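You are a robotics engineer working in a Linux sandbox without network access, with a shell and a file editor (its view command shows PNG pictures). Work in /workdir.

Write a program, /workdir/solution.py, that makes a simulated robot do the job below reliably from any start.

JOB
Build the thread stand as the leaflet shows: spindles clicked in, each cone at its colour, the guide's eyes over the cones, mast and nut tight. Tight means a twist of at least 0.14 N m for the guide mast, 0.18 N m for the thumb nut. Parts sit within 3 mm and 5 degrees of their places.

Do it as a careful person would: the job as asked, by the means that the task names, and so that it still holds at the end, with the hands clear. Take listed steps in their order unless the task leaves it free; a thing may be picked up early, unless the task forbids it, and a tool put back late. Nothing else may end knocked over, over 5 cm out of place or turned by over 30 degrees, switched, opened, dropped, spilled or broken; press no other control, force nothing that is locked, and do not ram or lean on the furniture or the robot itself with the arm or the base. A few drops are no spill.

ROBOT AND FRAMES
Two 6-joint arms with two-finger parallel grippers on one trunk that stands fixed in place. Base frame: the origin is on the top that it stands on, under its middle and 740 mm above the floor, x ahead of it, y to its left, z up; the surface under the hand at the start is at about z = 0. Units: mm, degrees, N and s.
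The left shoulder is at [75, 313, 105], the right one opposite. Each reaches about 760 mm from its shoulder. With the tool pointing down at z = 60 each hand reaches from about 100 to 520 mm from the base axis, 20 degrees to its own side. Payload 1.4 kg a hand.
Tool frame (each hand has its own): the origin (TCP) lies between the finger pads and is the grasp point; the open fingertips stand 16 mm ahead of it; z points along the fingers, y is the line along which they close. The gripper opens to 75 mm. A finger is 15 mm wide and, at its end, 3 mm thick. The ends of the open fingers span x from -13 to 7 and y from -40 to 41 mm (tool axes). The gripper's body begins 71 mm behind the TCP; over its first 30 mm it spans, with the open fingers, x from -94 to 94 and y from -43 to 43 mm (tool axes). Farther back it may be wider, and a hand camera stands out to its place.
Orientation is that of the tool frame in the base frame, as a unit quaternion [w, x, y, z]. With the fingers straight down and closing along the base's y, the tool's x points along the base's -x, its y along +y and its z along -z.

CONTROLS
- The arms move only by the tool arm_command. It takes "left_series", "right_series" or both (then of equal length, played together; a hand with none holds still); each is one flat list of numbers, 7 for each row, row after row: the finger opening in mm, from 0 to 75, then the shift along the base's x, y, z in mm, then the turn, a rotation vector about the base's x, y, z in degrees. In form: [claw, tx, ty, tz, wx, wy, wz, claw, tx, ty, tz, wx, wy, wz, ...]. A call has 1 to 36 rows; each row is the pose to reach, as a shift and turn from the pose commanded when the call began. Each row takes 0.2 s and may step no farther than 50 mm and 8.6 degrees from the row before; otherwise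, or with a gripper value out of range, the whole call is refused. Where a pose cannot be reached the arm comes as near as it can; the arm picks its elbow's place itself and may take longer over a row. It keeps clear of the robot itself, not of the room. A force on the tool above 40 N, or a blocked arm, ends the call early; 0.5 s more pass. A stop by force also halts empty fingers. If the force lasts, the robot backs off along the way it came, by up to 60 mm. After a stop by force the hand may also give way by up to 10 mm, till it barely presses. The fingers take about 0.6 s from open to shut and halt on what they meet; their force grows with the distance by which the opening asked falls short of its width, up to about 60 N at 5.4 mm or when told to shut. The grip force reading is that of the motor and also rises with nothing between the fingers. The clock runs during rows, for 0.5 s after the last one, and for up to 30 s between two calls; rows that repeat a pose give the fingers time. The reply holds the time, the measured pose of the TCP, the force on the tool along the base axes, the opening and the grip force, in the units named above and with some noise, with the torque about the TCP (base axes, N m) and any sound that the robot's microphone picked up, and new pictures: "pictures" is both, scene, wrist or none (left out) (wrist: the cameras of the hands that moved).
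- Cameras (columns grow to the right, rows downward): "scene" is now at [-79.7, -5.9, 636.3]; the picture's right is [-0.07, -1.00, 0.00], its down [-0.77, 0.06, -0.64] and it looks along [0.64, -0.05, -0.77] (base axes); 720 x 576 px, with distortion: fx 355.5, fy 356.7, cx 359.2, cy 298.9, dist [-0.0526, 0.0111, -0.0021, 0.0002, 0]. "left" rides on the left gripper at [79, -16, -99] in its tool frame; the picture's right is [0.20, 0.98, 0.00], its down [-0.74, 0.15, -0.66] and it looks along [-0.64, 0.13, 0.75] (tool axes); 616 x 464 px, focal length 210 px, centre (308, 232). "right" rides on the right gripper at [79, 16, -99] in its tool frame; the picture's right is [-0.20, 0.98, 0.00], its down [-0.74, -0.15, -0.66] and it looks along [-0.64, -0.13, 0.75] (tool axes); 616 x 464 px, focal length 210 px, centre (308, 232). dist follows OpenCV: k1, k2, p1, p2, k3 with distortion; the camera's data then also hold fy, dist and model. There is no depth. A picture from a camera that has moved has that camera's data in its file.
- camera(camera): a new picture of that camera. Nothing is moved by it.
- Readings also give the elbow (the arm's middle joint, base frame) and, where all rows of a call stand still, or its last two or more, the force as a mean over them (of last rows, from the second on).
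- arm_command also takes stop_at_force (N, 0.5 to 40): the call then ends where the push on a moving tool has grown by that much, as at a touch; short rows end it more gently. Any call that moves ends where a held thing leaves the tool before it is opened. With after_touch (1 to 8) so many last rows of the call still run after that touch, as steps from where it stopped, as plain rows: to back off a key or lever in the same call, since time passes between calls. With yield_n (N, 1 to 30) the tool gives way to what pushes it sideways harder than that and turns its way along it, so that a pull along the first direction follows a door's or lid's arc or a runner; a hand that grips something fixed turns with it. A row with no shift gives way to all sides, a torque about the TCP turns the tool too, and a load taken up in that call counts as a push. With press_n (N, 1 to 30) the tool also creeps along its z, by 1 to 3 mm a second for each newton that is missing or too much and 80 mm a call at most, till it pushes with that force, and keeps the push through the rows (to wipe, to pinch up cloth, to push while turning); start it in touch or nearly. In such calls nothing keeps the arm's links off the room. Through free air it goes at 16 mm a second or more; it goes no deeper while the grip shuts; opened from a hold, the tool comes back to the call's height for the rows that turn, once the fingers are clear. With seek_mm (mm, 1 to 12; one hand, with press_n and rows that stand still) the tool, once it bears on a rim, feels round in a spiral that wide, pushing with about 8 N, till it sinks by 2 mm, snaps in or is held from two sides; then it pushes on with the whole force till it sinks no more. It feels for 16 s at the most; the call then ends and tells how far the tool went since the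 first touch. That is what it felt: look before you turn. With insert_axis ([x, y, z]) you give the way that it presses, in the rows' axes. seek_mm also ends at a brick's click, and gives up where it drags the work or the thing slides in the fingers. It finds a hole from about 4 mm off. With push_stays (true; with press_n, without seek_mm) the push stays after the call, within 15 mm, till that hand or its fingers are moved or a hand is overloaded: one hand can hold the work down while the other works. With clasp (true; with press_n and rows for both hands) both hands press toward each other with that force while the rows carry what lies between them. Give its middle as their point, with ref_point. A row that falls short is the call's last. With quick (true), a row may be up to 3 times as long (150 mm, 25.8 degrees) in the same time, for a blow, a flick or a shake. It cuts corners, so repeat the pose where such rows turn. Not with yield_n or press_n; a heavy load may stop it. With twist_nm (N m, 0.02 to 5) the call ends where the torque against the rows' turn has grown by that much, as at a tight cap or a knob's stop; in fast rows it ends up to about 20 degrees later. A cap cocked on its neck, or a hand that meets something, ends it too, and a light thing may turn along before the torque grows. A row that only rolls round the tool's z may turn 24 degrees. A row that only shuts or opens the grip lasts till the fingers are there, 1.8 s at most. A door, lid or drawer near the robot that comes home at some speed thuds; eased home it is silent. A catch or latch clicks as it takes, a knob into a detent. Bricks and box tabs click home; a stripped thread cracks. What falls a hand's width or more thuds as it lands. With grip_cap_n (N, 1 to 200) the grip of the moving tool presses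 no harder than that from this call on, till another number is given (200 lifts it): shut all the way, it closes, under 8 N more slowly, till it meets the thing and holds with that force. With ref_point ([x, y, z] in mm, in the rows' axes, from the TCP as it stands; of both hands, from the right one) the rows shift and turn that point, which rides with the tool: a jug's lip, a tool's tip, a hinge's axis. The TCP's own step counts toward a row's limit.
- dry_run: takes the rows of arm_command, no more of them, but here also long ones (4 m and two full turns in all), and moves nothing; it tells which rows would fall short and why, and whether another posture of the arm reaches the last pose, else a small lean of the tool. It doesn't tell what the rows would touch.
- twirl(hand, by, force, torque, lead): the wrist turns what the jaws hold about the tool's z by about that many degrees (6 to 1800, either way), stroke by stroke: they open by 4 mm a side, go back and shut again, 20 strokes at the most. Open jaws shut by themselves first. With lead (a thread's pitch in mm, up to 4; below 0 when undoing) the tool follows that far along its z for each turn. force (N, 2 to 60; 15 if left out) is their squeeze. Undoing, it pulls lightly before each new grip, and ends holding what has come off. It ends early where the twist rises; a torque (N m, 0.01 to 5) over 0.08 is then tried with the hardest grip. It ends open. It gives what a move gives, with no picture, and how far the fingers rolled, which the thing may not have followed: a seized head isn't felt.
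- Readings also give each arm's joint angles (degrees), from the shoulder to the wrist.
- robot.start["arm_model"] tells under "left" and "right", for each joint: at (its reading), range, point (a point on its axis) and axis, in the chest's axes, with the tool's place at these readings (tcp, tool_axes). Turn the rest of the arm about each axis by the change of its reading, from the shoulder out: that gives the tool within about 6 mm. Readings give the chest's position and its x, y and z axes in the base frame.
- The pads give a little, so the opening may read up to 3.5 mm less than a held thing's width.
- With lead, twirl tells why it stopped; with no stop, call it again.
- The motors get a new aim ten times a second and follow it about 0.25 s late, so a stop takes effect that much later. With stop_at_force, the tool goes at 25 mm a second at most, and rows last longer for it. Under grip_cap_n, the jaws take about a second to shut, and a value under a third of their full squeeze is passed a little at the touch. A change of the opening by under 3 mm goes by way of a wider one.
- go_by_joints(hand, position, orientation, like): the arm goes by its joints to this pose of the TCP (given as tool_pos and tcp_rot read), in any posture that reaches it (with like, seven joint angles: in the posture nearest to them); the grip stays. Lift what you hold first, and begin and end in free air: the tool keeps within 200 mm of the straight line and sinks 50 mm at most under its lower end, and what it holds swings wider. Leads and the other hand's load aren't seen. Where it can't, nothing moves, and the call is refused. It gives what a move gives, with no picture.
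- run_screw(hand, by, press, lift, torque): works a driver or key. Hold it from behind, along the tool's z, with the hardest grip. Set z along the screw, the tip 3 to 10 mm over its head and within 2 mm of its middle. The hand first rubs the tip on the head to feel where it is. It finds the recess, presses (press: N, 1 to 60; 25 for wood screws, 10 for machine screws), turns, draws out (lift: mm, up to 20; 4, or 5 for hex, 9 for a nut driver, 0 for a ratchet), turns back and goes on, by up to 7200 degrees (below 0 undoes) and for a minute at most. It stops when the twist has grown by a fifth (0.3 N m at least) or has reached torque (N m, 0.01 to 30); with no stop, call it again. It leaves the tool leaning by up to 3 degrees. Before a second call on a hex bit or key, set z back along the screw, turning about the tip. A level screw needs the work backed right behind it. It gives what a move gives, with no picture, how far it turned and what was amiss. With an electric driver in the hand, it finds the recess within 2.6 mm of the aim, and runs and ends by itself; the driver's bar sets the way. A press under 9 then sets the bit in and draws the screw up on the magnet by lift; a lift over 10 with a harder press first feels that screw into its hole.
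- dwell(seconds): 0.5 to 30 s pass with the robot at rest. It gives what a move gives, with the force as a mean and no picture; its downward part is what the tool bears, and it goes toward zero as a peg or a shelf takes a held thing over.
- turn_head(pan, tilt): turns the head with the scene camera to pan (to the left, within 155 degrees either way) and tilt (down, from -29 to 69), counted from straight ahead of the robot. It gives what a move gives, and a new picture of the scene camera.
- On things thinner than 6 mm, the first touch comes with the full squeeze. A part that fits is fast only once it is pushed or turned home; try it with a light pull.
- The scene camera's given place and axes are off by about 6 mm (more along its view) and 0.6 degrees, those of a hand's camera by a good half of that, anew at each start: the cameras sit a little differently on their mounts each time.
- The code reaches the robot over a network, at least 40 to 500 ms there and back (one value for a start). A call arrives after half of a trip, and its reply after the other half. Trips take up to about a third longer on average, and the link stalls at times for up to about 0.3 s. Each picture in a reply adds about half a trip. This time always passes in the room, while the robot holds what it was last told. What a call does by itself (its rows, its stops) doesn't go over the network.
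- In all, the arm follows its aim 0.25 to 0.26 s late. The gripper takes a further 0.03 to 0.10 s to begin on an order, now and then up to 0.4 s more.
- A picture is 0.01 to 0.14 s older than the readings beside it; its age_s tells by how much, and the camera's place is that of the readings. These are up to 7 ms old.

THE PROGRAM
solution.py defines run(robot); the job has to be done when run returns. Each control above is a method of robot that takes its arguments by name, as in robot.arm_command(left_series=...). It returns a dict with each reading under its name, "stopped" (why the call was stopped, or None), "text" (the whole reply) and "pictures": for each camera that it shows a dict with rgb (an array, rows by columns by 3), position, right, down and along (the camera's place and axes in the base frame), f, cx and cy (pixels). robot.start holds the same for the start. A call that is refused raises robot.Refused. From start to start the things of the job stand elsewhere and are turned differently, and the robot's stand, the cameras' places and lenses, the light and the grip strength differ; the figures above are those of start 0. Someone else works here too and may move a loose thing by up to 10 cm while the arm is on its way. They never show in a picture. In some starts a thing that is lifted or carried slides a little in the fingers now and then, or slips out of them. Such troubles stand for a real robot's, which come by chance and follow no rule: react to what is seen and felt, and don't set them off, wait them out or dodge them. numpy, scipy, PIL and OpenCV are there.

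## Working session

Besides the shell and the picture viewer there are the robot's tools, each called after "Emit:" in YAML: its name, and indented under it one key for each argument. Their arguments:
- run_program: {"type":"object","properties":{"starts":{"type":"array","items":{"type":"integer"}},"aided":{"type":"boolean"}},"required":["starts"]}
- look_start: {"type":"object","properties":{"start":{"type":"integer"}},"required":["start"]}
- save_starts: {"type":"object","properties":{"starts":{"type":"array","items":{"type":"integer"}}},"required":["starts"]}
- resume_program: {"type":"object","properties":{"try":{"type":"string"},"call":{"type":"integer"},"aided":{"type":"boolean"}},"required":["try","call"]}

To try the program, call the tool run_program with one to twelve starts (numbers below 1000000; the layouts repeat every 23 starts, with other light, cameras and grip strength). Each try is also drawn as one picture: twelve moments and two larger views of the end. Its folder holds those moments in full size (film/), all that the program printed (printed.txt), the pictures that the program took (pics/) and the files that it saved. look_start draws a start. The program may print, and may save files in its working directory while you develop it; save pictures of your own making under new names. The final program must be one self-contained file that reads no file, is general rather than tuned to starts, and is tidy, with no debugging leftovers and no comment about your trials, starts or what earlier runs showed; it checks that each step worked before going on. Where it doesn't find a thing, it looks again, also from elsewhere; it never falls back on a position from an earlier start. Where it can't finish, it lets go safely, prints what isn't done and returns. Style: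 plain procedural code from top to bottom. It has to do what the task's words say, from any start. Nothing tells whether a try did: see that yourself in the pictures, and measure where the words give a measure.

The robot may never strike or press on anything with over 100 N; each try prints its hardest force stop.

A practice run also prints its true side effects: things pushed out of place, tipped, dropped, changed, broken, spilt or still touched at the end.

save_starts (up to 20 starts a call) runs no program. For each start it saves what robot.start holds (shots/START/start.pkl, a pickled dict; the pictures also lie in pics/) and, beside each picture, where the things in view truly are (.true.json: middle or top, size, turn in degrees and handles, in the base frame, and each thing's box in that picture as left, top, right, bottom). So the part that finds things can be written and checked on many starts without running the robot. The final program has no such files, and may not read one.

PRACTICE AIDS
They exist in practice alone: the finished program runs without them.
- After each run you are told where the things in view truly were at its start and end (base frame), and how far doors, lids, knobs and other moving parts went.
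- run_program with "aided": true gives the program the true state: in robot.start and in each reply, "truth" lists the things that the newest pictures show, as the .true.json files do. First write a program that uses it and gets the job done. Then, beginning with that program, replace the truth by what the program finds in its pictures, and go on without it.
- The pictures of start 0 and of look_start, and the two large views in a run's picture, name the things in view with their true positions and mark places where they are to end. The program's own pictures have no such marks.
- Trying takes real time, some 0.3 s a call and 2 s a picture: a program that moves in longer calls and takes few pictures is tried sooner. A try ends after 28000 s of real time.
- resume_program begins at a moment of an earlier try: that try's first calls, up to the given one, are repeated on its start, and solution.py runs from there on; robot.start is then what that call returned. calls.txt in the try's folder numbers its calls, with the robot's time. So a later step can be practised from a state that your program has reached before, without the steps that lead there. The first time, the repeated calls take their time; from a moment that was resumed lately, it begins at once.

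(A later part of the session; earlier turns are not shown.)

```bash
cd /workdir; cat src/p4*.py src/p5*.py
```

```text
# ------------------------------------------------------------------ finding things on the table

BOXES = {}
LEAFLET_HALF = 210
TABLE_GRID = np.mgrid[30:690:3, -710:890:3, 0:1].reshape(3, -1).T.astype(float)
FINE_GRID = np.mgrid[-2:3, -2:3, 0:1].reshape(3, -1).T
KEY_SPOT = {"pad": (10, "dark"), "adapter": (17, "dark"), "guide": (12, "dark"), "nut": (18, "brass"),
            "mast": (165, "grey"), "spindle": (100, "grey"), **{colour: (50, colour) for colour in COLOURS}}
LEAST_SCORE = {"pad": 0.5, "adapter": 0.45, "guide": 0.45, "nut": 0.52, "mast": 0.48, "spindle": 0.39,
               **{colour: 0.4 for colour in COLOURS}}
PART_KINDS = {**{colour: colour for colour in COLOURS}, "guide": "guide",
              **{f"{kind} {k}": kind for kind in ("pad", "adapter") for k in range(4)}, "nut": "nut", "mast": "mast",
              **{f"spindle {k}": "spindle" for k in range(4)}}


def find_plate(view):
    """Finds the square of four colour dots, and so the plate and which colour belongs where."""
    dots = []
    for colour in COLOURS:
        _, _, stats, centres = cv2.connectedComponentsWithStats(np.uint8(view["tints"][TINTS.index(colour)] > 0.5))
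        places = points_at_height(view, centres, PLATE_TOP)
        dots.append(places[(stats[:, 4] > 12) & (stats[:, 4] < 220) & on_table(places)])
    best = None
    for choice in np.ndindex(*map(len, dots)):
        places = np.array([dot[index] for dot, index in zip(dots, choice)])
        spokes = (places - places.mean(0)) @ [1, 1j, 0]
        axes = rot_z(np.angle(-np.sum(spokes ** 4)) / 4)
        misses = norm((places - places.mean(0)) @ axes - DOT_OFFSET * CORNERS[:, None], axis=2)
        if best is None or misses.min(1).max() < best[0]:
            best = misses.min(1).max(), (places.mean(0), axes), [COLOURS[index] for index in misses.argmin(1)]
    if best is None or best[0] > 9:
        return False
    set_part("plate", "plate", best[1], pose_spread(12, 0.7, 0.05, 2))
    PARTS["plate"]["colours"] = best[2]
    return bool(measure(view, "plate"))


def find_leaflet(view):
    """Notes the leaflet's foot line behind the plate, so that the hands keep off it."""
    centre = part_pose("plate")[0]
    grid = np.mgrid[125:500:4, -330:331:10, 0:1].T[0] + [*centre[:2], 0]
    paper = lookup(view["tints"], TINTS.index("grey"), pixels_of(view, grid))
    runs = np.lib.stride_tricks.sliding_window_view(paper, 8, axis=1).min(2) > 0.4
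    feet = grid[np.arange(len(grid)), runs.argmax(1)][runs.any(1)] - [0, centre[1], 0]
    inner = feet[abs(feet[:, 1]) < 150]
    if len(inner) > 15:
        slope = np.median((inner[8:, 0] - inner[:-8, 0]) / (inner[8:, 1] - inner[:-8, 1]))
        ahead = np.median(inner[:, 0] - slope * inner[:, 1])
        along, middles = feet[abs(feet[:, 0] - ahead - slope * feet[:, 1]) < 12, 1], np.arange(-120, 121, 5)
        counts = (abs(along - middles[:, None]) <= LEAFLET_HALF).sum(1)
        middles = middles[counts >= counts.max() - 1]
        axes = rot_z(-np.arctan(slope)) @ rot_y(12 * DEG)
        BOXES["leaflet"] = (([ahead, centre[1], 0] + axes @ [20, middles.mean(), 150], axes),
                            np.array([22, LEAFLET_HALF + np.ptp(middles) / 2, 160]))


def unexplained(view, *without):
    """The pixels that neither the robot nor a known part fills."""
    mask = cv2.dilate(np.uint8(view["hidden"]), np.ones((9, 9), np.uint8))
    eye, axes = camera_pose(view)
    spokes = ring(1, 0.4)
    for row in standing_frusta(*without):
        rim = spokes[:, :2] @ np.linalg.svd(row[None, 3:6])[2][1:]
        local = (row[:3] + np.vstack([rim * row[7], rim * row[8] + row[3:6] * row[6]]) - eye) @ axes
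        if local[:, 2].min() > 20:
            hull = cv2.convexHull(project(view, local).round().astype(np.int32))
            cv2.fillConvexPoly(mask, hull, 1)
            cv2.polylines(mask, [hull], True, 1, 3)
    return mask == 0


def scores_at(view, kind, places, axes, free):
    """How well the part's outline matches at each of many places; hidden stretches count a little against it."""
    scores = np.zeros(len(places))
    cells = np.floor(places[:, :2] / (70 if view["camera"] == "scene" else 25)) @ [1000, 1]
    for cell in np.unique(cells):
        group = np.nonzero(cells == cell)[0]
        middle = places[group].mean(0)
        points, normals, tints = whole_outline(view, kind, (middle, axes), 2.5)
        if kind == "spindle" and axes[2, 2] > 0.9:
            above = points[:, 2] > RACK_TOP + 10
            points, normals, tints = points[above], normals[above], tints[above]
        pixels = pixels_of(view, points + (places[group] - middle)[:, None])
        shown = lookup(free[None], 0, pixels)
        scores[group] = (match(view, pixels, normals, tints) * shown).sum(1) / (0.75 * shown.sum(1) + 0.25 * len(points) + 1)
    return scores


def vacant(places, *without):
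    """Which places on the table are not taken by the plate, the leaflet, the robot or a known part."""
    free = abs((places - part_pose("plate")[0]) @ part_pose("plate")[1])[:, :2].max(1) > PLATE_HALF
    if "leaflet" in BOXES:
        (middle, axes), half = BOXES["leaflet"]
        local = (places - middle) @ axes
        free &= (local[:, 0] < -half[0] - 5) | (abs(local[:, 1]) > half[1] + local[:, 0])
    for row in standing_frusta(*without):
        if row[2] < 12 and row[5] > 0.9:
            free &= (places[:, 0] - row[0]) ** 2 + (places[:, 1] - row[1]) ** 2 > (row[7] + 10) ** 2
    return free


def likely_places(view, kind, places, axes, free):
    """Those places at which the part's most telling spot would show the right colour."""
    height, tint = KEY_SPOT[kind]
    shade = cv2.dilate(view["tints"][TINTS.index(tint)] * free, np.ones((5, 5), np.uint8))
    return places[lookup(shade[None], 0, pixels_of(view, places + height * axes[:, 2])) > 0.35]


def find_upright(view, kind, free, places):
    """The best score and pose of such a part standing at one of these places."""
    places = likely_places(view, kind, places, np.eye(3), free)
    best = 0.0, None
    for yaw in np.arange(0, 90, 3) * DEG if kind == "guide" else [0.0]:
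        scores = scores_at(view, kind, places, rot_z(yaw), free)
        if len(scores) and scores.max() > best[0] - 0.1:
            close = (places[np.argsort(-scores)[:8], None] + FINE_GRID).reshape(-1, 3)
            scores = scores_at(view, kind, close, rot_z(yaw), free)
            if scores.max() > best[0]:
                best = scores.max(), (close[scores.argmax()], rot_z(yaw))
    return best


def find_rack(view, free, places, present):
    """The best score and the four places of a row of spindles, of which those with these numbers are still there."""
    places = likely_places(view, "spindle", places[places[:, 0] > 150] + RACK_FLOOR * UP, np.eye(3), free)
    scores = scores_at(view, "spindle", places, np.eye(3), free)
    chart = np.zeros((1, 600, 300), np.float32)
    cells = (places[:, :2] + [0, 800]) / 3
    chart[0, cells[:, 1].round().astype(int), cells[:, 0].round().astype(int)] = scores
    chart[0] = 0.8 * cv2.dilate(chart[0], np.ones((3, 3), np.uint8)) + 0.2 * chart[0]
    places, best = places[np.argsort(-scores)[:300]], (0.0, None)
    for angle in np.arange(50, 131, 1.5) * DEG if len(places) else ():
        for anchor in present:
            rows = places[:, None] + RACK_PITCH * (np.arange(4) - anchor)[:, None] * rot_z(angle)[:, 0]
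            found = np.sort(lookup(chart, 0, (rows[:, present, :2] + [0, 800]) / 3), 1)
            found = np.average(found, 1, [3, 3, 2, 2][:len(present)])
            if found.max() > best[0]:
                best = found.max(), rows[found.argmax()]
    return best


def note_rack(row):
    RACK_HOLES[:] = row
    along = row[-1] - row[0]
    middle = np.array([*row.mean(0)[:2], RACK_TOP / 2])
    BOXES["rack"] = (middle, rot_z(np.arctan2(along[1], along[0]))), np.array([2 * RACK_PITCH + 3, 21, RACK_TOP / 2])


def missing():
    """The parts that were never found, or were not where they should be at the last look."""
    return [name for name in PART_KINDS if name not in PARTS or (PARTS[name]["misses"] and not PARTS[name]["holder"])]


def in_rack(name):
    return PART_KINDS.get(name) == "spindle" and not PARTS.get(name, {}).get("handled")


def find_missing(view, names):
    """Looks through a picture for these parts: all over the table, or around where they were last known to be."""
    for name in names:
        if name not in missing():
            continue
        kind, places = PART_KINDS[name], TABLE_GRID
        if name in PARTS:
            places = places[norm((places - part_pose(name)[0])[:, :2], axis=1) < 90 + 40 * PARTS[name]["misses"]]
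        free = unexplained(view, *(PARTS if kind in ("mast", "spindle") else missing()))
        if in_rack(name):
            present = [k for k in range(4) if in_rack(f"spindle {k}")]
            if name != f"spindle {present[0]}" or any(f"spindle {k}" not in missing() for k in present):
                continue
            score, row = find_rack(view, free, places[vacant(places, *missing(), "rack")], present)
            dbg("rack", score, row[0] if row is not None else None)
            if score > LEAST_SCORE[kind]:
                note_rack(row)
                for k in present:
                    set_part(f"spindle {k}", kind, (row[k], np.eye(3)), pose_spread(8, 0.2, 1.5, 0.1))
                    measure(view, f"spindle {k}", 0.35)
        else:
            score, pose = find_upright(view, kind, free, places[vacant(places, *missing())])
            dbg("find", name, view["camera"], score, pose[0] if pose else None)
            if score > LEAST_SCORE[kind]:
                set_part(name, kind, pose, pose_spread(12, 0.1, 0.1, 3 if kind == "guide" else 0.1))
                measure(view, name, 0.4)


# ------------------------------------------------------------------ room to move

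WALL = (np.array([850.0, 0, 400]), np.eye(3)), np.array([100.0, 1500, 500])
KEEP_OFF = np.c_[POSTS[:, :6], [(85, 65, 35), (300, 24, 24)] + [(108, 58, 58)] * 2 + [(58, 38, 36)] * 4]


def skin_of(kind):
    """Points on a part's surface, as balls without size."""
    points = []
    for row in FRUSTA[kind]:
        across = np.linalg.svd(row[None, 3:6])[2][1:]
        for share in np.linspace(0, 1, int(row[6] / 30) + 2):
            radius = row[7] + share * (row[8] - row[7])
            points.append(row[:3] + share * row[6] * row[3:6] + radius * ring(radius, 14)[::1 + 2 * (radius < 9), :2] @ across)
    return np.pad(np.vstack(points), ((0, 0), (0, 1)))


SKIN = {kind: skin_of(kind) for kind in SHAPES}


def held_by(hand):
    return next((name for name, part in PARTS.items() if part["holder"] == hand), None)


def surroundings(*without):
    """What an arm has to keep clear of: frusta and boxes."""
    boxes = [WALL, *BOXES.values()]
    if "plate" in PARTS:
        boxes.append((raised(part_pose("plate"), -PLATE_TOP / 2), np.array([PLATE_HALF, PLATE_HALF, PLATE_TOP / 2])))
    return standing_frusta(*without), boxes


def gaps_to(balls, world):
    """The least gap between the balls and each frustum, each box and, last, the table."""
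    (frusta, boxes), centres = world, balls[:, :3]
    feet, axis, length = frusta[:, :3], frusta[:, 3:6], frusta[:, 6]
    level = centres @ axis.T - (feet * axis).sum(1)
    radial = np.sqrt(abs((centres ** 2).sum(1)[:, None] - 2 * centres @ feet.T + (feet ** 2).sum(1) - level ** 2))
    out = radial - frusta[:, 7] - (frusta[:, 8] - frusta[:, 7]) * np.clip(level / length, 0, 1)
    over = np.maximum(-level, level - length)
    gaps = [np.where((out > 0) & (over > 0), np.sqrt(out ** 2 + over ** 2), np.maximum(out, over))]
    for (middle, axes), half in boxes:
        beyond = abs((centres - middle) @ axes) - half
        gaps.append(norm(np.maximum(beyond, 0), axis=1) + np.minimum(beyond.max(1), 0))
    return (np.column_stack(gaps + [centres[:, 2]]) - balls[:, 3:]).min(0)


def self_room(hand, joints, gap):
    """A measure like a gap that falls to zero where the robot would no longer let the arm come nearer to its body."""
    (upper, fore, wrist, tool), (body, fingers) = links(hand, joints), hand_balls(hand, gap)
    body[body[:, 0] < 0, 3] += 10
    outer = np.vstack([placed(wrist, LINK_BALLS[2]), placed(tool, np.vstack([body, fingers]))])
    every = np.vstack([outer, placed(fore, LINK_BALLS[1]), placed(upper, LINK_BALLS[0][-2:])])
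    own = np.array([[*upper[0], *upper[1][:, 2], UPPER_ARM[2], 36, 16]])
    return 3 * (min(gaps_to(every, (KEEP_OFF, []))[:-1].min(), gaps_to(outer, (own, []))[0]) - 11)


def upper_arm_room(balls, world):
    return gaps_to(balls, (world[0][:-len(POSTS)], world[1])).min() - 8


def room_for(hand):
    """A function that tells the least gap around this arm and its load, for any joint angles."""
    held, other, gap = held_by(hand), ARMS[OTHER[hand]], max(ARMS[hand]["gap"], ARMS[hand]["grip"])
    frusta, boxes = surroundings(held)
    balls = np.vstack(arm_balls(OTHER[hand], other["joints"], other["gap"]))
    balls = np.vstack([balls[balls[:, 3] > 15], balls[balls[:, 3] <= 15][::8] + [0, 0, 0, 14]])
    drums = np.c_[balls[:, :3] - balls[:, 3:] * UP, np.tile(UP, (len(balls), 1)), balls[:, 3:] * [2, 1, 1]]
    world = np.vstack([drums, frusta]), boxes
    load = placed(own_pose(held), SKIN[PARTS[held]["kind"]]) if held else np.zeros((0, 4))

    def room(joints):
        upper, *rest = arm_balls(hand, joints, gap)
        return min(gaps_to(np.vstack(rest + [placed(pose_at(hand, joints), load)]), world).min(),
                   upper_arm_room(upper, world), self_room(hand, joints, gap))
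    return room


# ------------------------------------------------------------------ moving the arms

ROBOT = {}
STIFFNESS = np.array([80.0, 80, 80, 40, 10, 10])
FRICTION = np.array([0.4, 0.5, 0.45, 0.5, 0.75, 0.7]) * DEG
LOAD_FRICTION = np.array([0, 0.07, 0.07, 0.35, 0.3, 0]) * DEG
PARKED = {hand: np.array([135 * side, 30, 45, 80, 0, 0]) * DEG for hand, side in SIDE.items()}
FOLDED = np.array([-12, 78, 72, 0, 0]) * DEG
JOINT_SETS = np.array(list(np.ndindex(*[2] * 6))[1:], bool)


class Trouble(Exception):
    """A step did not go as it should."""


def act(control, **arguments):
    reply = getattr(ROBOT["robot"], control)(**arguments)
    note_reply(reply)
    ROBOT["heard"] += "".join(line for line in reply["text"].splitlines() if line.startswith("heard"))
    return reply


def start_arms(robot):
    ROBOT.update(robot=robot, heard="")
    note_reply(robot.start)
    for arm in ARMS.values():
        arm.update(command=arm["joints"], grip=75.0, ease=np.zeros(6), friction=np.ones(6), failed=[])


def stride(hand, first, second):
    """The step between two sets of joint angles, in full rows."""
    (a, a_axes), (b, b_axes) = forward(hand, first), forward(hand, second)
    angle = np.arccos(min((np.sum(a_axes * b_axes) - 1) / 2, 1))
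    return max(norm(b - a) / 48, angle / (8.3 * DEG), abs(second - first).max() / (12 * DEG))


def play(hand, commands, **options):
    """Sends joint commands as rows of tool poses."""
    arm = ARMS[hand]
    rows = [arm["command"]]
    for command in commands:
        length = stride(hand, rows[-1], command)
        rows += list(np.linspace(rows[-1], command, 2 if length < 1 else int(1.5 * length) + 2)[1:])
    for first in range(1, len(rows), 36):
        start, series = forward(hand, rows[first - 1]), []
        for arm["command"] in rows[first:first + 36]:
            place, axes = forward(hand, arm["command"])
            series += [arm["grip"], *(place - start[0]), *(turn_vector(axes @ start[1].T) / DEG)]
        reply = act("arm_command", **{hand + "_series": [float(number) for number in series]}, **options)
        if reply["stopped"]:
            arm["command"] = arm["joints"]
            take_stand(hand)
            if "twist_nm" in options and "torque" in reply["stopped"]:
                break
            raise Trouble(f"the {hand} arm was stopped: {reply['stopped']}")
        if "out of reach" in reply["text"]:
            wanted, arm["command"] = arm["command"], arm["joints"]
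            take_stand(hand)
            if stride(hand, wanted, arm["joints"]) > 1:
                raise Trouble(f"the {hand} arm can't get there")
            return play(hand, rows[first + 36:], **options) if rows[first + 36:] else reply
    return reply


def take_stand(hand):
    """Sets the commanded pose outright, as rows only ever add to it."""
    place, axes = forward(hand, ARMS[hand]["command"])
    try:
        act("go_by_joints", hand=hand, position=place.tolist(),
            orientation=np.roll(Rotation.from_matrix(axes).as_quat(), 1).tolist())
    except ROBOT["robot"].Refused:
        pass


def set_grip(hand, opening, force=200):
    ARMS[hand]["grip"] = opening
    play(hand, [ARMS[hand]["command"]], grip_cap_n=force)


def leads(hand, joints, changes):
    """How far the commands must run ahead of joints that move by these changes, to overcome their friction."""
    arm = ARMS[hand]
    friction = arm["friction"] * (FRICTION + LOAD_FRICTION * abs(weight_torques(joints)))
    return arm["ease"] + friction * np.clip(changes / (0.003 * DEG), -1, 1)


def led(hand, path):
    """The commands that take the joints along a path."""
    changes = np.diff([ARMS[hand]["joints"], *path], axis=0)
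    return [joints + leads(hand, joints, change) for joints, change in zip(path, changes)]


def follow(hand, path, learn=True):
    """Leads the joints along a path, a point a row, and leaves them at ease. In free air it learns their friction."""
    arm, commands = ARMS[hand], led(hand, path)
    rest = path[-1] + arm["ease"]
    play(hand, commands + [commands[-1]] * 2 + [rest])
    if learn:
        way = np.sign(commands[-1] - rest) * (abs(commands[-1] - rest) > 0.2 * DEG)
        short = np.clip(path[-1] - arm["joints"], -DEG, DEG) * abs(way)
        arm["ease"] = np.clip(arm["ease"] + 0.45 * short, -2 * DEG, 2 * DEG)
        arm["friction"] = np.clip(arm["friction"] + 0.12 * way * short / DEG, 0.5, 2)


def paced(hand, points, speed):
    """Points along a path, one for each row, at a share of the full speed and with gentle ends."""
    along = np.cumsum([0] + [stride(hand, a, b) + 1e-6 for a, b in zip(points, points[1:])])
    count, steps = 0, np.zeros(1)
    while steps.sum() < along[-1]:
        count += 1
        steps = np.minimum(np.minimum(0.3 * np.arange(1, count + 1), 0.07 * np.arange(count, 0, -1) ** 1.7), 0.93 * speed)
    stops = np.cumsum(steps) / steps.sum() * along[-1]
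    return np.transpose([np.interp(stops, along, column) for column in np.transpose(points)])


def straight(hand, goal, speed=0.5):
    """The path that takes the tool straight to a pose."""
    place, axes = tool_pose(hand)
    shift, spin = goal[0] - place, turn_vector(goal[1] @ axes.T)
    points = [joints_for(hand, (place + share * shift, turn(share * spin) @ axes)) for share in np.linspace(0, 1, 9)]
    return paced(hand, np.clip(points, JOINT_LOW, JOINT_HIGH), speed)


def lifted(hand, joints, height):
    """The arm raised by a height, with the tool swung outward as far as the wrist needs for that."""
    place, axes = raised(forward(hand, joints), height)
    for swing in np.arange(0, 90, 2) * DEG:
        found = inverse(hand, (place, turn(-swing * rot_z(joints[0])[:, 1]) @ axes))
        if found[3] <= max(JOINT_HIGH[3] - 2 * DEG, joints[3] + 1e-6) and found[2] >= min(32 * DEG, joints[2] - 1e-6):
            break
    return np.clip(found, JOINT_LOW, JOINT_HIGH)


def joined(hand, corners):
    """Closely spaced joint angles along the straight lines between some."""
    return [joints for a, b in zip(corners, corners[1:]) for joints in np.linspace(a, b, int(2 * stride(hand, a, b)) + 3)]


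def travel(hand, goal):
    """Goes up, across and down to these joint angles, no higher than the things on the way ask for.

    To and from its parking place the arm swings round folded, since what stands beside the table is not known.
    """
    room, ends, best = room_for(hand), (ARMS[hand]["joints"], goal), (-np.inf, None)
    least = [min(room(end), 14) - 4 for end in ends]
    via = [np.r_[85 * DEG * SIDE[hand], FOLDED]] if max(end[0] * SIDE[hand] for end in ends) > 120 * DEG else []
    for level in range(0, 481, 40):
        rises = [max(level - forward(hand, end)[0][2], 0) for end in ends]
        legs = [[lifted(hand, end, height) for height in np.linspace(0, rise, int(rise / 25) + 2)]
                for end, rise in zip(ends, rises)]
        across = joined(hand, [legs[0][-1], *via, legs[1][-1]])
        spare = min([min(map(room, across)) - 28] + [2 * (min(map(room, leg)) - low) for leg, low in zip(legs, least)])
        if spare > best[0] + 1:
            best = spare, legs[0] + across + legs[1][::-1]
        if spare > 0:
            break
    dbg("  travel", hand, level, best[0])
    if best[0] < -22:
        raise Trouble(f"there is no clear way for the {hand} arm")
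    ARMS[hand]["ease"] *= 0.5
    follow(hand, paced(hand, best[1], 1.0), learn=False)
    take_stand(hand)


def park(hand):
    if abs(ARMS[hand]["joints"] - PARKED[hand]).max() > 5 * DEG:
        travel(hand, PARKED[hand])


def park_high(hand):
    """Parks an arm by a way that passes over anything that may stand on the table."""
    joints = ARMS[hand]["joints"]
    corners = [lifted(hand, joints, height) for height in range(0, 181, 30)]
    corners += [np.r_[joints[0], FOLDED], np.r_[0.8 * PARKED[hand][0], FOLDED], PARKED[hand]]
    follow(hand, paced(hand, joined(hand, corners), 1.0), learn=False)
    take_stand(hand)


def jacobian(hand, joints, point):
    """How a point that rides with the tool shifts, and how the tool turns, with each joint."""
    back = invert(pose_at(hand, joints))
    moves = [chain(pose_at(hand, joints + 1e-5 * unit), back) for unit in np.eye(6)]
    return np.transpose([np.r_[place + axes @ point - point, axes[2, 1], axes[0, 2], axes[1, 0]]
                         for place, axes in moves]) / 1e-5


def nudge(hand, point, miss, allowed):
    """Takes out a small miss (shift, turn) at a point with as few joints as will do, since each one that moves adds scatter."""
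    rates, miss = allowed @ jacobian(hand, ARMS[hand]["joints"], point), allowed @ miss
    options = []
    for chosen in JOINT_SETS:
        change = np.zeros(6)
        change[chosen] = np.linalg.solve(rates[:, chosen].T @ rates[:, chosen] + np.eye(chosen.sum()) / (3 * DEG) ** 2,
                                         rates[:, chosen].T @ miss)
        options.append((norm(miss - rates @ change) ** 2 + norm(0.08 * DEG * rates[:, chosen]) ** 2, change))
    change = min(options, key=lambda option: option[0])[1]
    slack = np.clip(ARMS[hand]["slack"] + change / (0.1 * DEG), -1, 1) - ARMS[hand]["slack"]
    follow(hand, (ARMS[hand]["joints"] + change - 0.7 * value(hand)[12:18] * slack)[None])


def pushing(hand, joints, point, force, torque=(0, 0, 0)):
    """What to add to the joint commands so that the tool exerts a force (N) and a torque (N m) at a point."""
    return jacobian(hand, joints, point).T @ np.r_[np.divide(force, 1000), torque] / STIFFNESS


def relax(hand):
    play(hand, [ARMS[hand]["joints"] + ARMS[hand]["ease"]])
```

```bash
cd /workdir; cat src/p6*.py src/p7*.py
```

```text
# ------------------------------------------------------------------ looking

def snap(camera):
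    return make_view(camera, act("camera", camera=camera)["pictures"][camera])


def looseness(name):
    """How far a part may have slid or been nudged since the last look."""
    kind, holder = PARTS[name]["kind"], PARTS[name]["holder"]
    if holder in SIDE:
        return np.r_[3, 0.4, 3, np.array([1.5, 5, 1.5] if kind != "guide" else [4, 5, 4]) * DEG]
    if holder == "plate":
        return pose_spread(0, 0, 0, 4 * (kind == "guide"))
    return pose_spread(1, 0.3, 4, 0) if kind == "spindle" else pose_spread(5, 0, 0, 3)


def look(camera, *first, reach=np.inf):
    """Takes a picture and fits the named parts, then the others within reach. Returns the view with what it showed."""
    view = snap(camera)
    eye = camera_pose(view)[0]
    others = sorted(PARTS, key=lambda name: (name != "plate", PARTS[name]["kind"] in ("spindle", "mast"),
                                             norm(part_pose(name)[0] - eye)))
    view["seen"] = {}
    for name in [*first, *others]:
        if name not in view["seen"] and (name in first or norm(part_pose(name)[0] - eye) < reach):
            view["seen"][name] = measure(view, name, loose=looseness(name) * (name in first))
    dbg("  look", camera, " ".join(f"{n}:{'?YN'[[None, True, False].index(s)]}" + ("(" + view.get("fits", {}).get(n, "") + ")") * (n in first or s is False) for n, s in view["seen"].items() if s is not None or n in first))
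    return view


def bearing(hand, place):
    return np.arctan2(place[1] - SHOULDER[hand][1], place[0] - SHOULDER[hand][0])


def tool_axes(yaw, tilt):
    """The tool pointing down, tilted toward the yaw's direction, with its fingers closing level."""
    return rot_z(yaw) @ rot_y(np.pi - tilt)


def viewpoint(hand, spot, aside, tilt, nearest, margin=35):
    """Joint angles from which the hand's camera sees a spot, from as near as there is room; None if there are none."""
    room, axes = room_for(hand), tool_axes(bearing(hand, spot) + aside, tilt)
    for distance in range(nearest, 480, 25):
        joints = joints_for(hand, (spot - axes @ [55 - 0.26 * distance, 0, distance], axes))
        joints = np.clip(joints, JOINT_LOW + 4 * DEG, JOINT_HIGH - 4 * DEG)
        palm = forward(hand, joints)[0] - forward(hand, joints)[1] @ TOOL - SHOULDER[hand]
        if room(joints) > margin and abs(joints[0]) < 100 * DEG and palm @ rot_z(joints[0])[:, 0] > 70:
            return joints
    return None


def survey():
    """Parks the arms and looks over the table until the plate and all parts are found."""
    for hand in SIDE:
        park(hand)
    for pan in (5, 30, -20, 5):
        act("turn_head", pan=pan, tilt=55)
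        view = look("scene")
        if view["seen"].get("plate") or find_plate(view):
            if "leaflet" not in BOXES:
                find_leaflet(view)
            find_missing(view, missing())
            if not missing() and pan == 5:
                return
    if "plate" not in PARTS:
        raise Trouble("the base plate is not in sight")


def glance():
    """Sees whether the loose parts are still where they were."""
    view = snap("scene")
    gone = [name for name, part in PARTS.items() if name != "plate" and not part["holder"] and not in_rack(name)
            and measure(view, name, 0.35, learn=False) is False]
    dbg("  glance", gone)
    find_missing(view, gone)


def seek(name):
    """Looks for a missing part with the hands' cameras: where it was last known, and then all over the table."""
    spots = [part_pose(name)[0] * [1, 1, 0]] * 2 if name in PARTS else []
    spots += [np.array([x, y, 0.0]) for x, y in ((520, 300), (300, 560), (110, 480), (200, 300), (120, 120), (520, 50),
                                                 (120, -120), (520, -250), (200, -300), (300, -520), (110, -480))]
    for count, spot in enumerate(spots):
        hand = "left" if spot[1] > 0 else "right"
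        park(OTHER[hand])
        joints = viewpoint(hand, spot, 45 * DEG * (count == 1), 15 * DEG, 150)
        if joints is not None:
            travel(hand, joints)
            find_missing(look(hand, reach=450), missing())
        if name not in missing():
            return


def calibrate(hand):
    """Looks at the known parts from several postures, which tells the arm's and the camera's errors."""
    places = np.array([part_pose(name)[0] for name in PARTS])
    own = places[np.argsort(norm(places - SHOULDER[hand] - [300, 0, 0], axis=1))[:6]].mean(0)
    plate = part_pose("plate")[0]
    for spot, aside, tilt, nearest in ((plate, 0, 40, 330), (plate, 50, 35, 260), (own, 55, 30, 220),
                                       (own, -55, 30, 170), (own, 0, 15, 120), (plate, -55, 25, 120), (plate, 10, 10, 90)):
        joints = viewpoint(hand, spot, aside * SIDE[hand] * DEG, tilt * DEG, nearest, 30 + nearest / 8)
        if joints is not None:
            travel(hand, joints)
            view = look(hand, "plate", reach=600)
            if any(view["seen"].values()):
                find_missing(view, [name for name in missing() if name not in PARTS])


# ------------------------------------------------------------------ choosing how to hold a part

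GRIPS = {
    "mast": dict(height=155, width=28, opening=54, depth=4, rise=60, tilt=45),
    "spindle": dict(height=84, width=12, opening=32, depth=6, rise=50, tilt=25),
    "pad": dict(height=8, width=55.6, opening=75, depth=0, rise=35, tilt=30),
    "adapter": dict(height=9, width=35, opening=58, depth=0, rise=50, tilt=30),
    "guide": dict(height=10, width=30, opening=52, depth=1, rise=35, tilt=35),
    "nut": dict(height=18, width=30, opening=54, depth=2, rise=40, tilt=45),
    **{colour: dict(height=80, width=43, opening=68, depth=4, rise=55, tilt=35) for colour in COLOURS},
}
TILTS = np.arange(-40, 81, 10) * DEG
SPINS = np.arange(0, 360, 15) * DEG
QUARTERS = np.arange(4) * np.pi / 2
NO_PLAN = dict(cost=np.inf)


def spun(pose, angle):
    return pose[0], pose[1] @ rot_z(angle)


def grip_pose(kind, tilt, spin):
    """The tool's pose in the frame of a part that it grips."""
    axes, grip = tool_axes(spin, tilt), GRIPS[kind]
    return grip["height"] * UP - axes @ [1.5 - 0.7 * grip["depth"], 0, 11.5 - grip["depth"]], axes


def stance_cost(hand, pose, opening, rise, world):
    """How awkward and tight a tool pose is, with the way straight up from it; infinite where it won't do."""
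    palm = pose[0] - pose[1] @ TOOL - SHOULDER[hand]
    if norm(palm[:2]) < 60 or joint_margin(inverse(hand, pose)) < -8 * DEG:
        return np.inf
    stops = [joints_for(hand, raised(pose, height)) for height in (rise, 0)]
    margin = min(map(joint_margin, stops))
    if margin < 1.5 * DEG or abs(stops[1][0]) > 115 * DEG:
        return np.inf
    balls = [arm_balls(hand, joints, opening) for joints in np.linspace(*stops, int(rise / 70) + 2)]
    body = gaps_to(np.vstack([group for groups in balls for group in groups[1:4]]), world)
    if body.min() < 4:
        return np.inf
    body = np.r_[body, upper_arm_room(balls[-1][0], world), min(self_room(hand, joints, opening) for joints in stops)]
    fingers = gaps_to(np.vstack([groups[4] for groups in balls]), world)
    if body.min() < 4 or fingers.min() < -2 or fingers[:len(world[0])].min() < 0.5:
        return np.inf
    return (8 * np.exp(-body / 8).sum() + 4 * np.exp(-fingers[:len(world[0])] / 4).sum() + 3 * np.exp(-margin / (6 * DEG))
            + 0.4 * (stops[1][4] ** 2 + stops[1][5] ** 2) + 2 * np.exp((60 - norm(palm[:2])) / 15))


def pick_costs(hand, name, pose, tilt, world):
    """The cost of gripping a part at this tilt, for each spin around its axis. Grips that have failed cost more."""
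    kind, costs = PARTS[name]["kind"], {}
    for spin in SPINS[abs(wrap(SPINS, np.pi / 2)) < 20 * DEG] if kind == "guide" else SPINS:
        tool = chain(pose, grip_pose(kind, tilt, spin))
        failures = sum(norm(place - tool[0]) < 15 and norm(axes - tool[1]) < 0.5 for place, axes in ARMS[hand]["failed"])
        costs[spin] = stance_cost(hand, tool, GRIPS[kind]["opening"], GRIPS[kind]["rise"], world) + 2 * failures
    return costs


def place_costs(hand, kind, grip, seat, world):
    """The cost of setting a part that is so gripped on a seat, for each spin that the part may have there."""
    return {spin: stance_cost(hand, chain(seat_pose(seat, seat["stop"], spin), grip), GRIPS[kind]["width"] + 14,
                              max(seat["entry"] - seat["stop"] + 15, GRIPS[kind]["rise"] - 10), world)
            for spin in (QUARTERS if kind == "guide" and seat["base"] else SPINS)}


def seat_on(base, place, entry=0.0, stop=0.0, axes=np.eye(3)):
    """A place on the plate or, with None, the table. A part meets its pin or hole at the height entry and is let go at stop."""
    return dict(base=base, pose=(np.array(place, float), axes), entry=entry, stop=stop)


def seat_pose(seat, height=0.0, spin=0.0):
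    return raised(spun(chain(frame_of(seat["base"]), seat["pose"]), spin), height)


def direct_plan(name, pose, seat, best=NO_PLAN):
    """The cheapest way to bring a part from a pose to a seat in one grip, if it beats the best plan so far."""
    kind, world = PARTS[name]["kind"], surroundings(name)
    for hand in sorted(SIDE, key=lambda hand: norm(pose[0] - SHOULDER[hand])):
        for tilt in sorted(TILTS, key=lambda tilt: abs(tilt / DEG - GRIPS[kind]["tilt"])):
            liking = ((tilt / DEG - GRIPS[kind]["tilt"]) / (30 if seat["base"] else 70)) ** 2
            costs = pick_costs(hand, name, pose, tilt, world) if liking < best["cost"] else {}
            for spin in sorted(costs, key=costs.get)[:6 if kind == "guide" else 1]:
                grip, cost = grip_pose(kind, tilt, spin), liking + costs[spin]
                if cost < best["cost"]:
                    cost += min(place_costs(hand, kind, grip, seat, world).values())
                if cost < best["cost"]:
                    best = dict(cost=cost, name=name, hand=hand, grip=grip, seat=seat)
    return best


def free_spots(name, *near):
    """Some roomy places on the table, well apart, the nearest to these points first."""
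    world, size = surroundings(name), norm(SKIN[PARTS[name]["kind"]][:, :2], axis=1).max()
    grid, spots = np.mgrid[130:480:20, -340:560:20, 0:1].reshape(3, -1).T.astype(float), []
    room = np.array([gaps_to(np.r_[place + 5 * UP, size][None], world)[:-1].min() for place in grid])
    reach = np.min([norm((grid - SHOULDER[hand])[:, :2], axis=1) for hand in SIDE], 0)
    rank = sum(norm(grid - point, axis=1) for point in near) + 8 * np.maximum(70 - room, 0) + 3 * np.maximum(250 - reach, 0)
    for index in np.argsort(rank):
        if room[index] > 22 and all(norm(grid[index] - spot) > 100 for spot in spots):
            spots.append(grid[index])
    return spots[:7]


def next_move(names, seat):
    """The plan for one of these like parts: straight to the seat, or first to a handier place on the table."""
    best = NO_PLAN
    for name in names:
        best = direct_plan(name, part_pose(name), seat, best)
    for name in names if best["cost"] > 9 else ():
        for spot in free_spots(name, part_pose(name)[0], seat_pose(seat)[0]):
            onward = direct_plan(name, (spot, np.eye(3)), seat, dict(cost=best["cost"] - 4))["cost"] + 4
            first = direct_plan(name, part_pose(name), seat_on(None, spot), dict(cost=best["cost"] - onward)) if onward < best["cost"] else {}
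            if "grip" in first:
                best = dict(first, cost=first["cost"] + onward)
    return best


def hardest_first(seats):
    """Orders pairs of kind and seat so that the ones which their neighbours would hinder most come first."""
    frusta, boxes = surroundings()

    def cost(kind, seat):
        world = np.vstack([frusta_at(other, seat_pose(place)) for other, place in seats if place is not seat] + [frusta]), boxes
        return min(min(place_costs(hand, kind, grip_pose(kind, tilt, 0), seat, world).values())
                   for hand in SIDE for tilt in TILTS[TILTS > 0])
    return sorted(seats, key=lambda pair: -cost(*pair))
```

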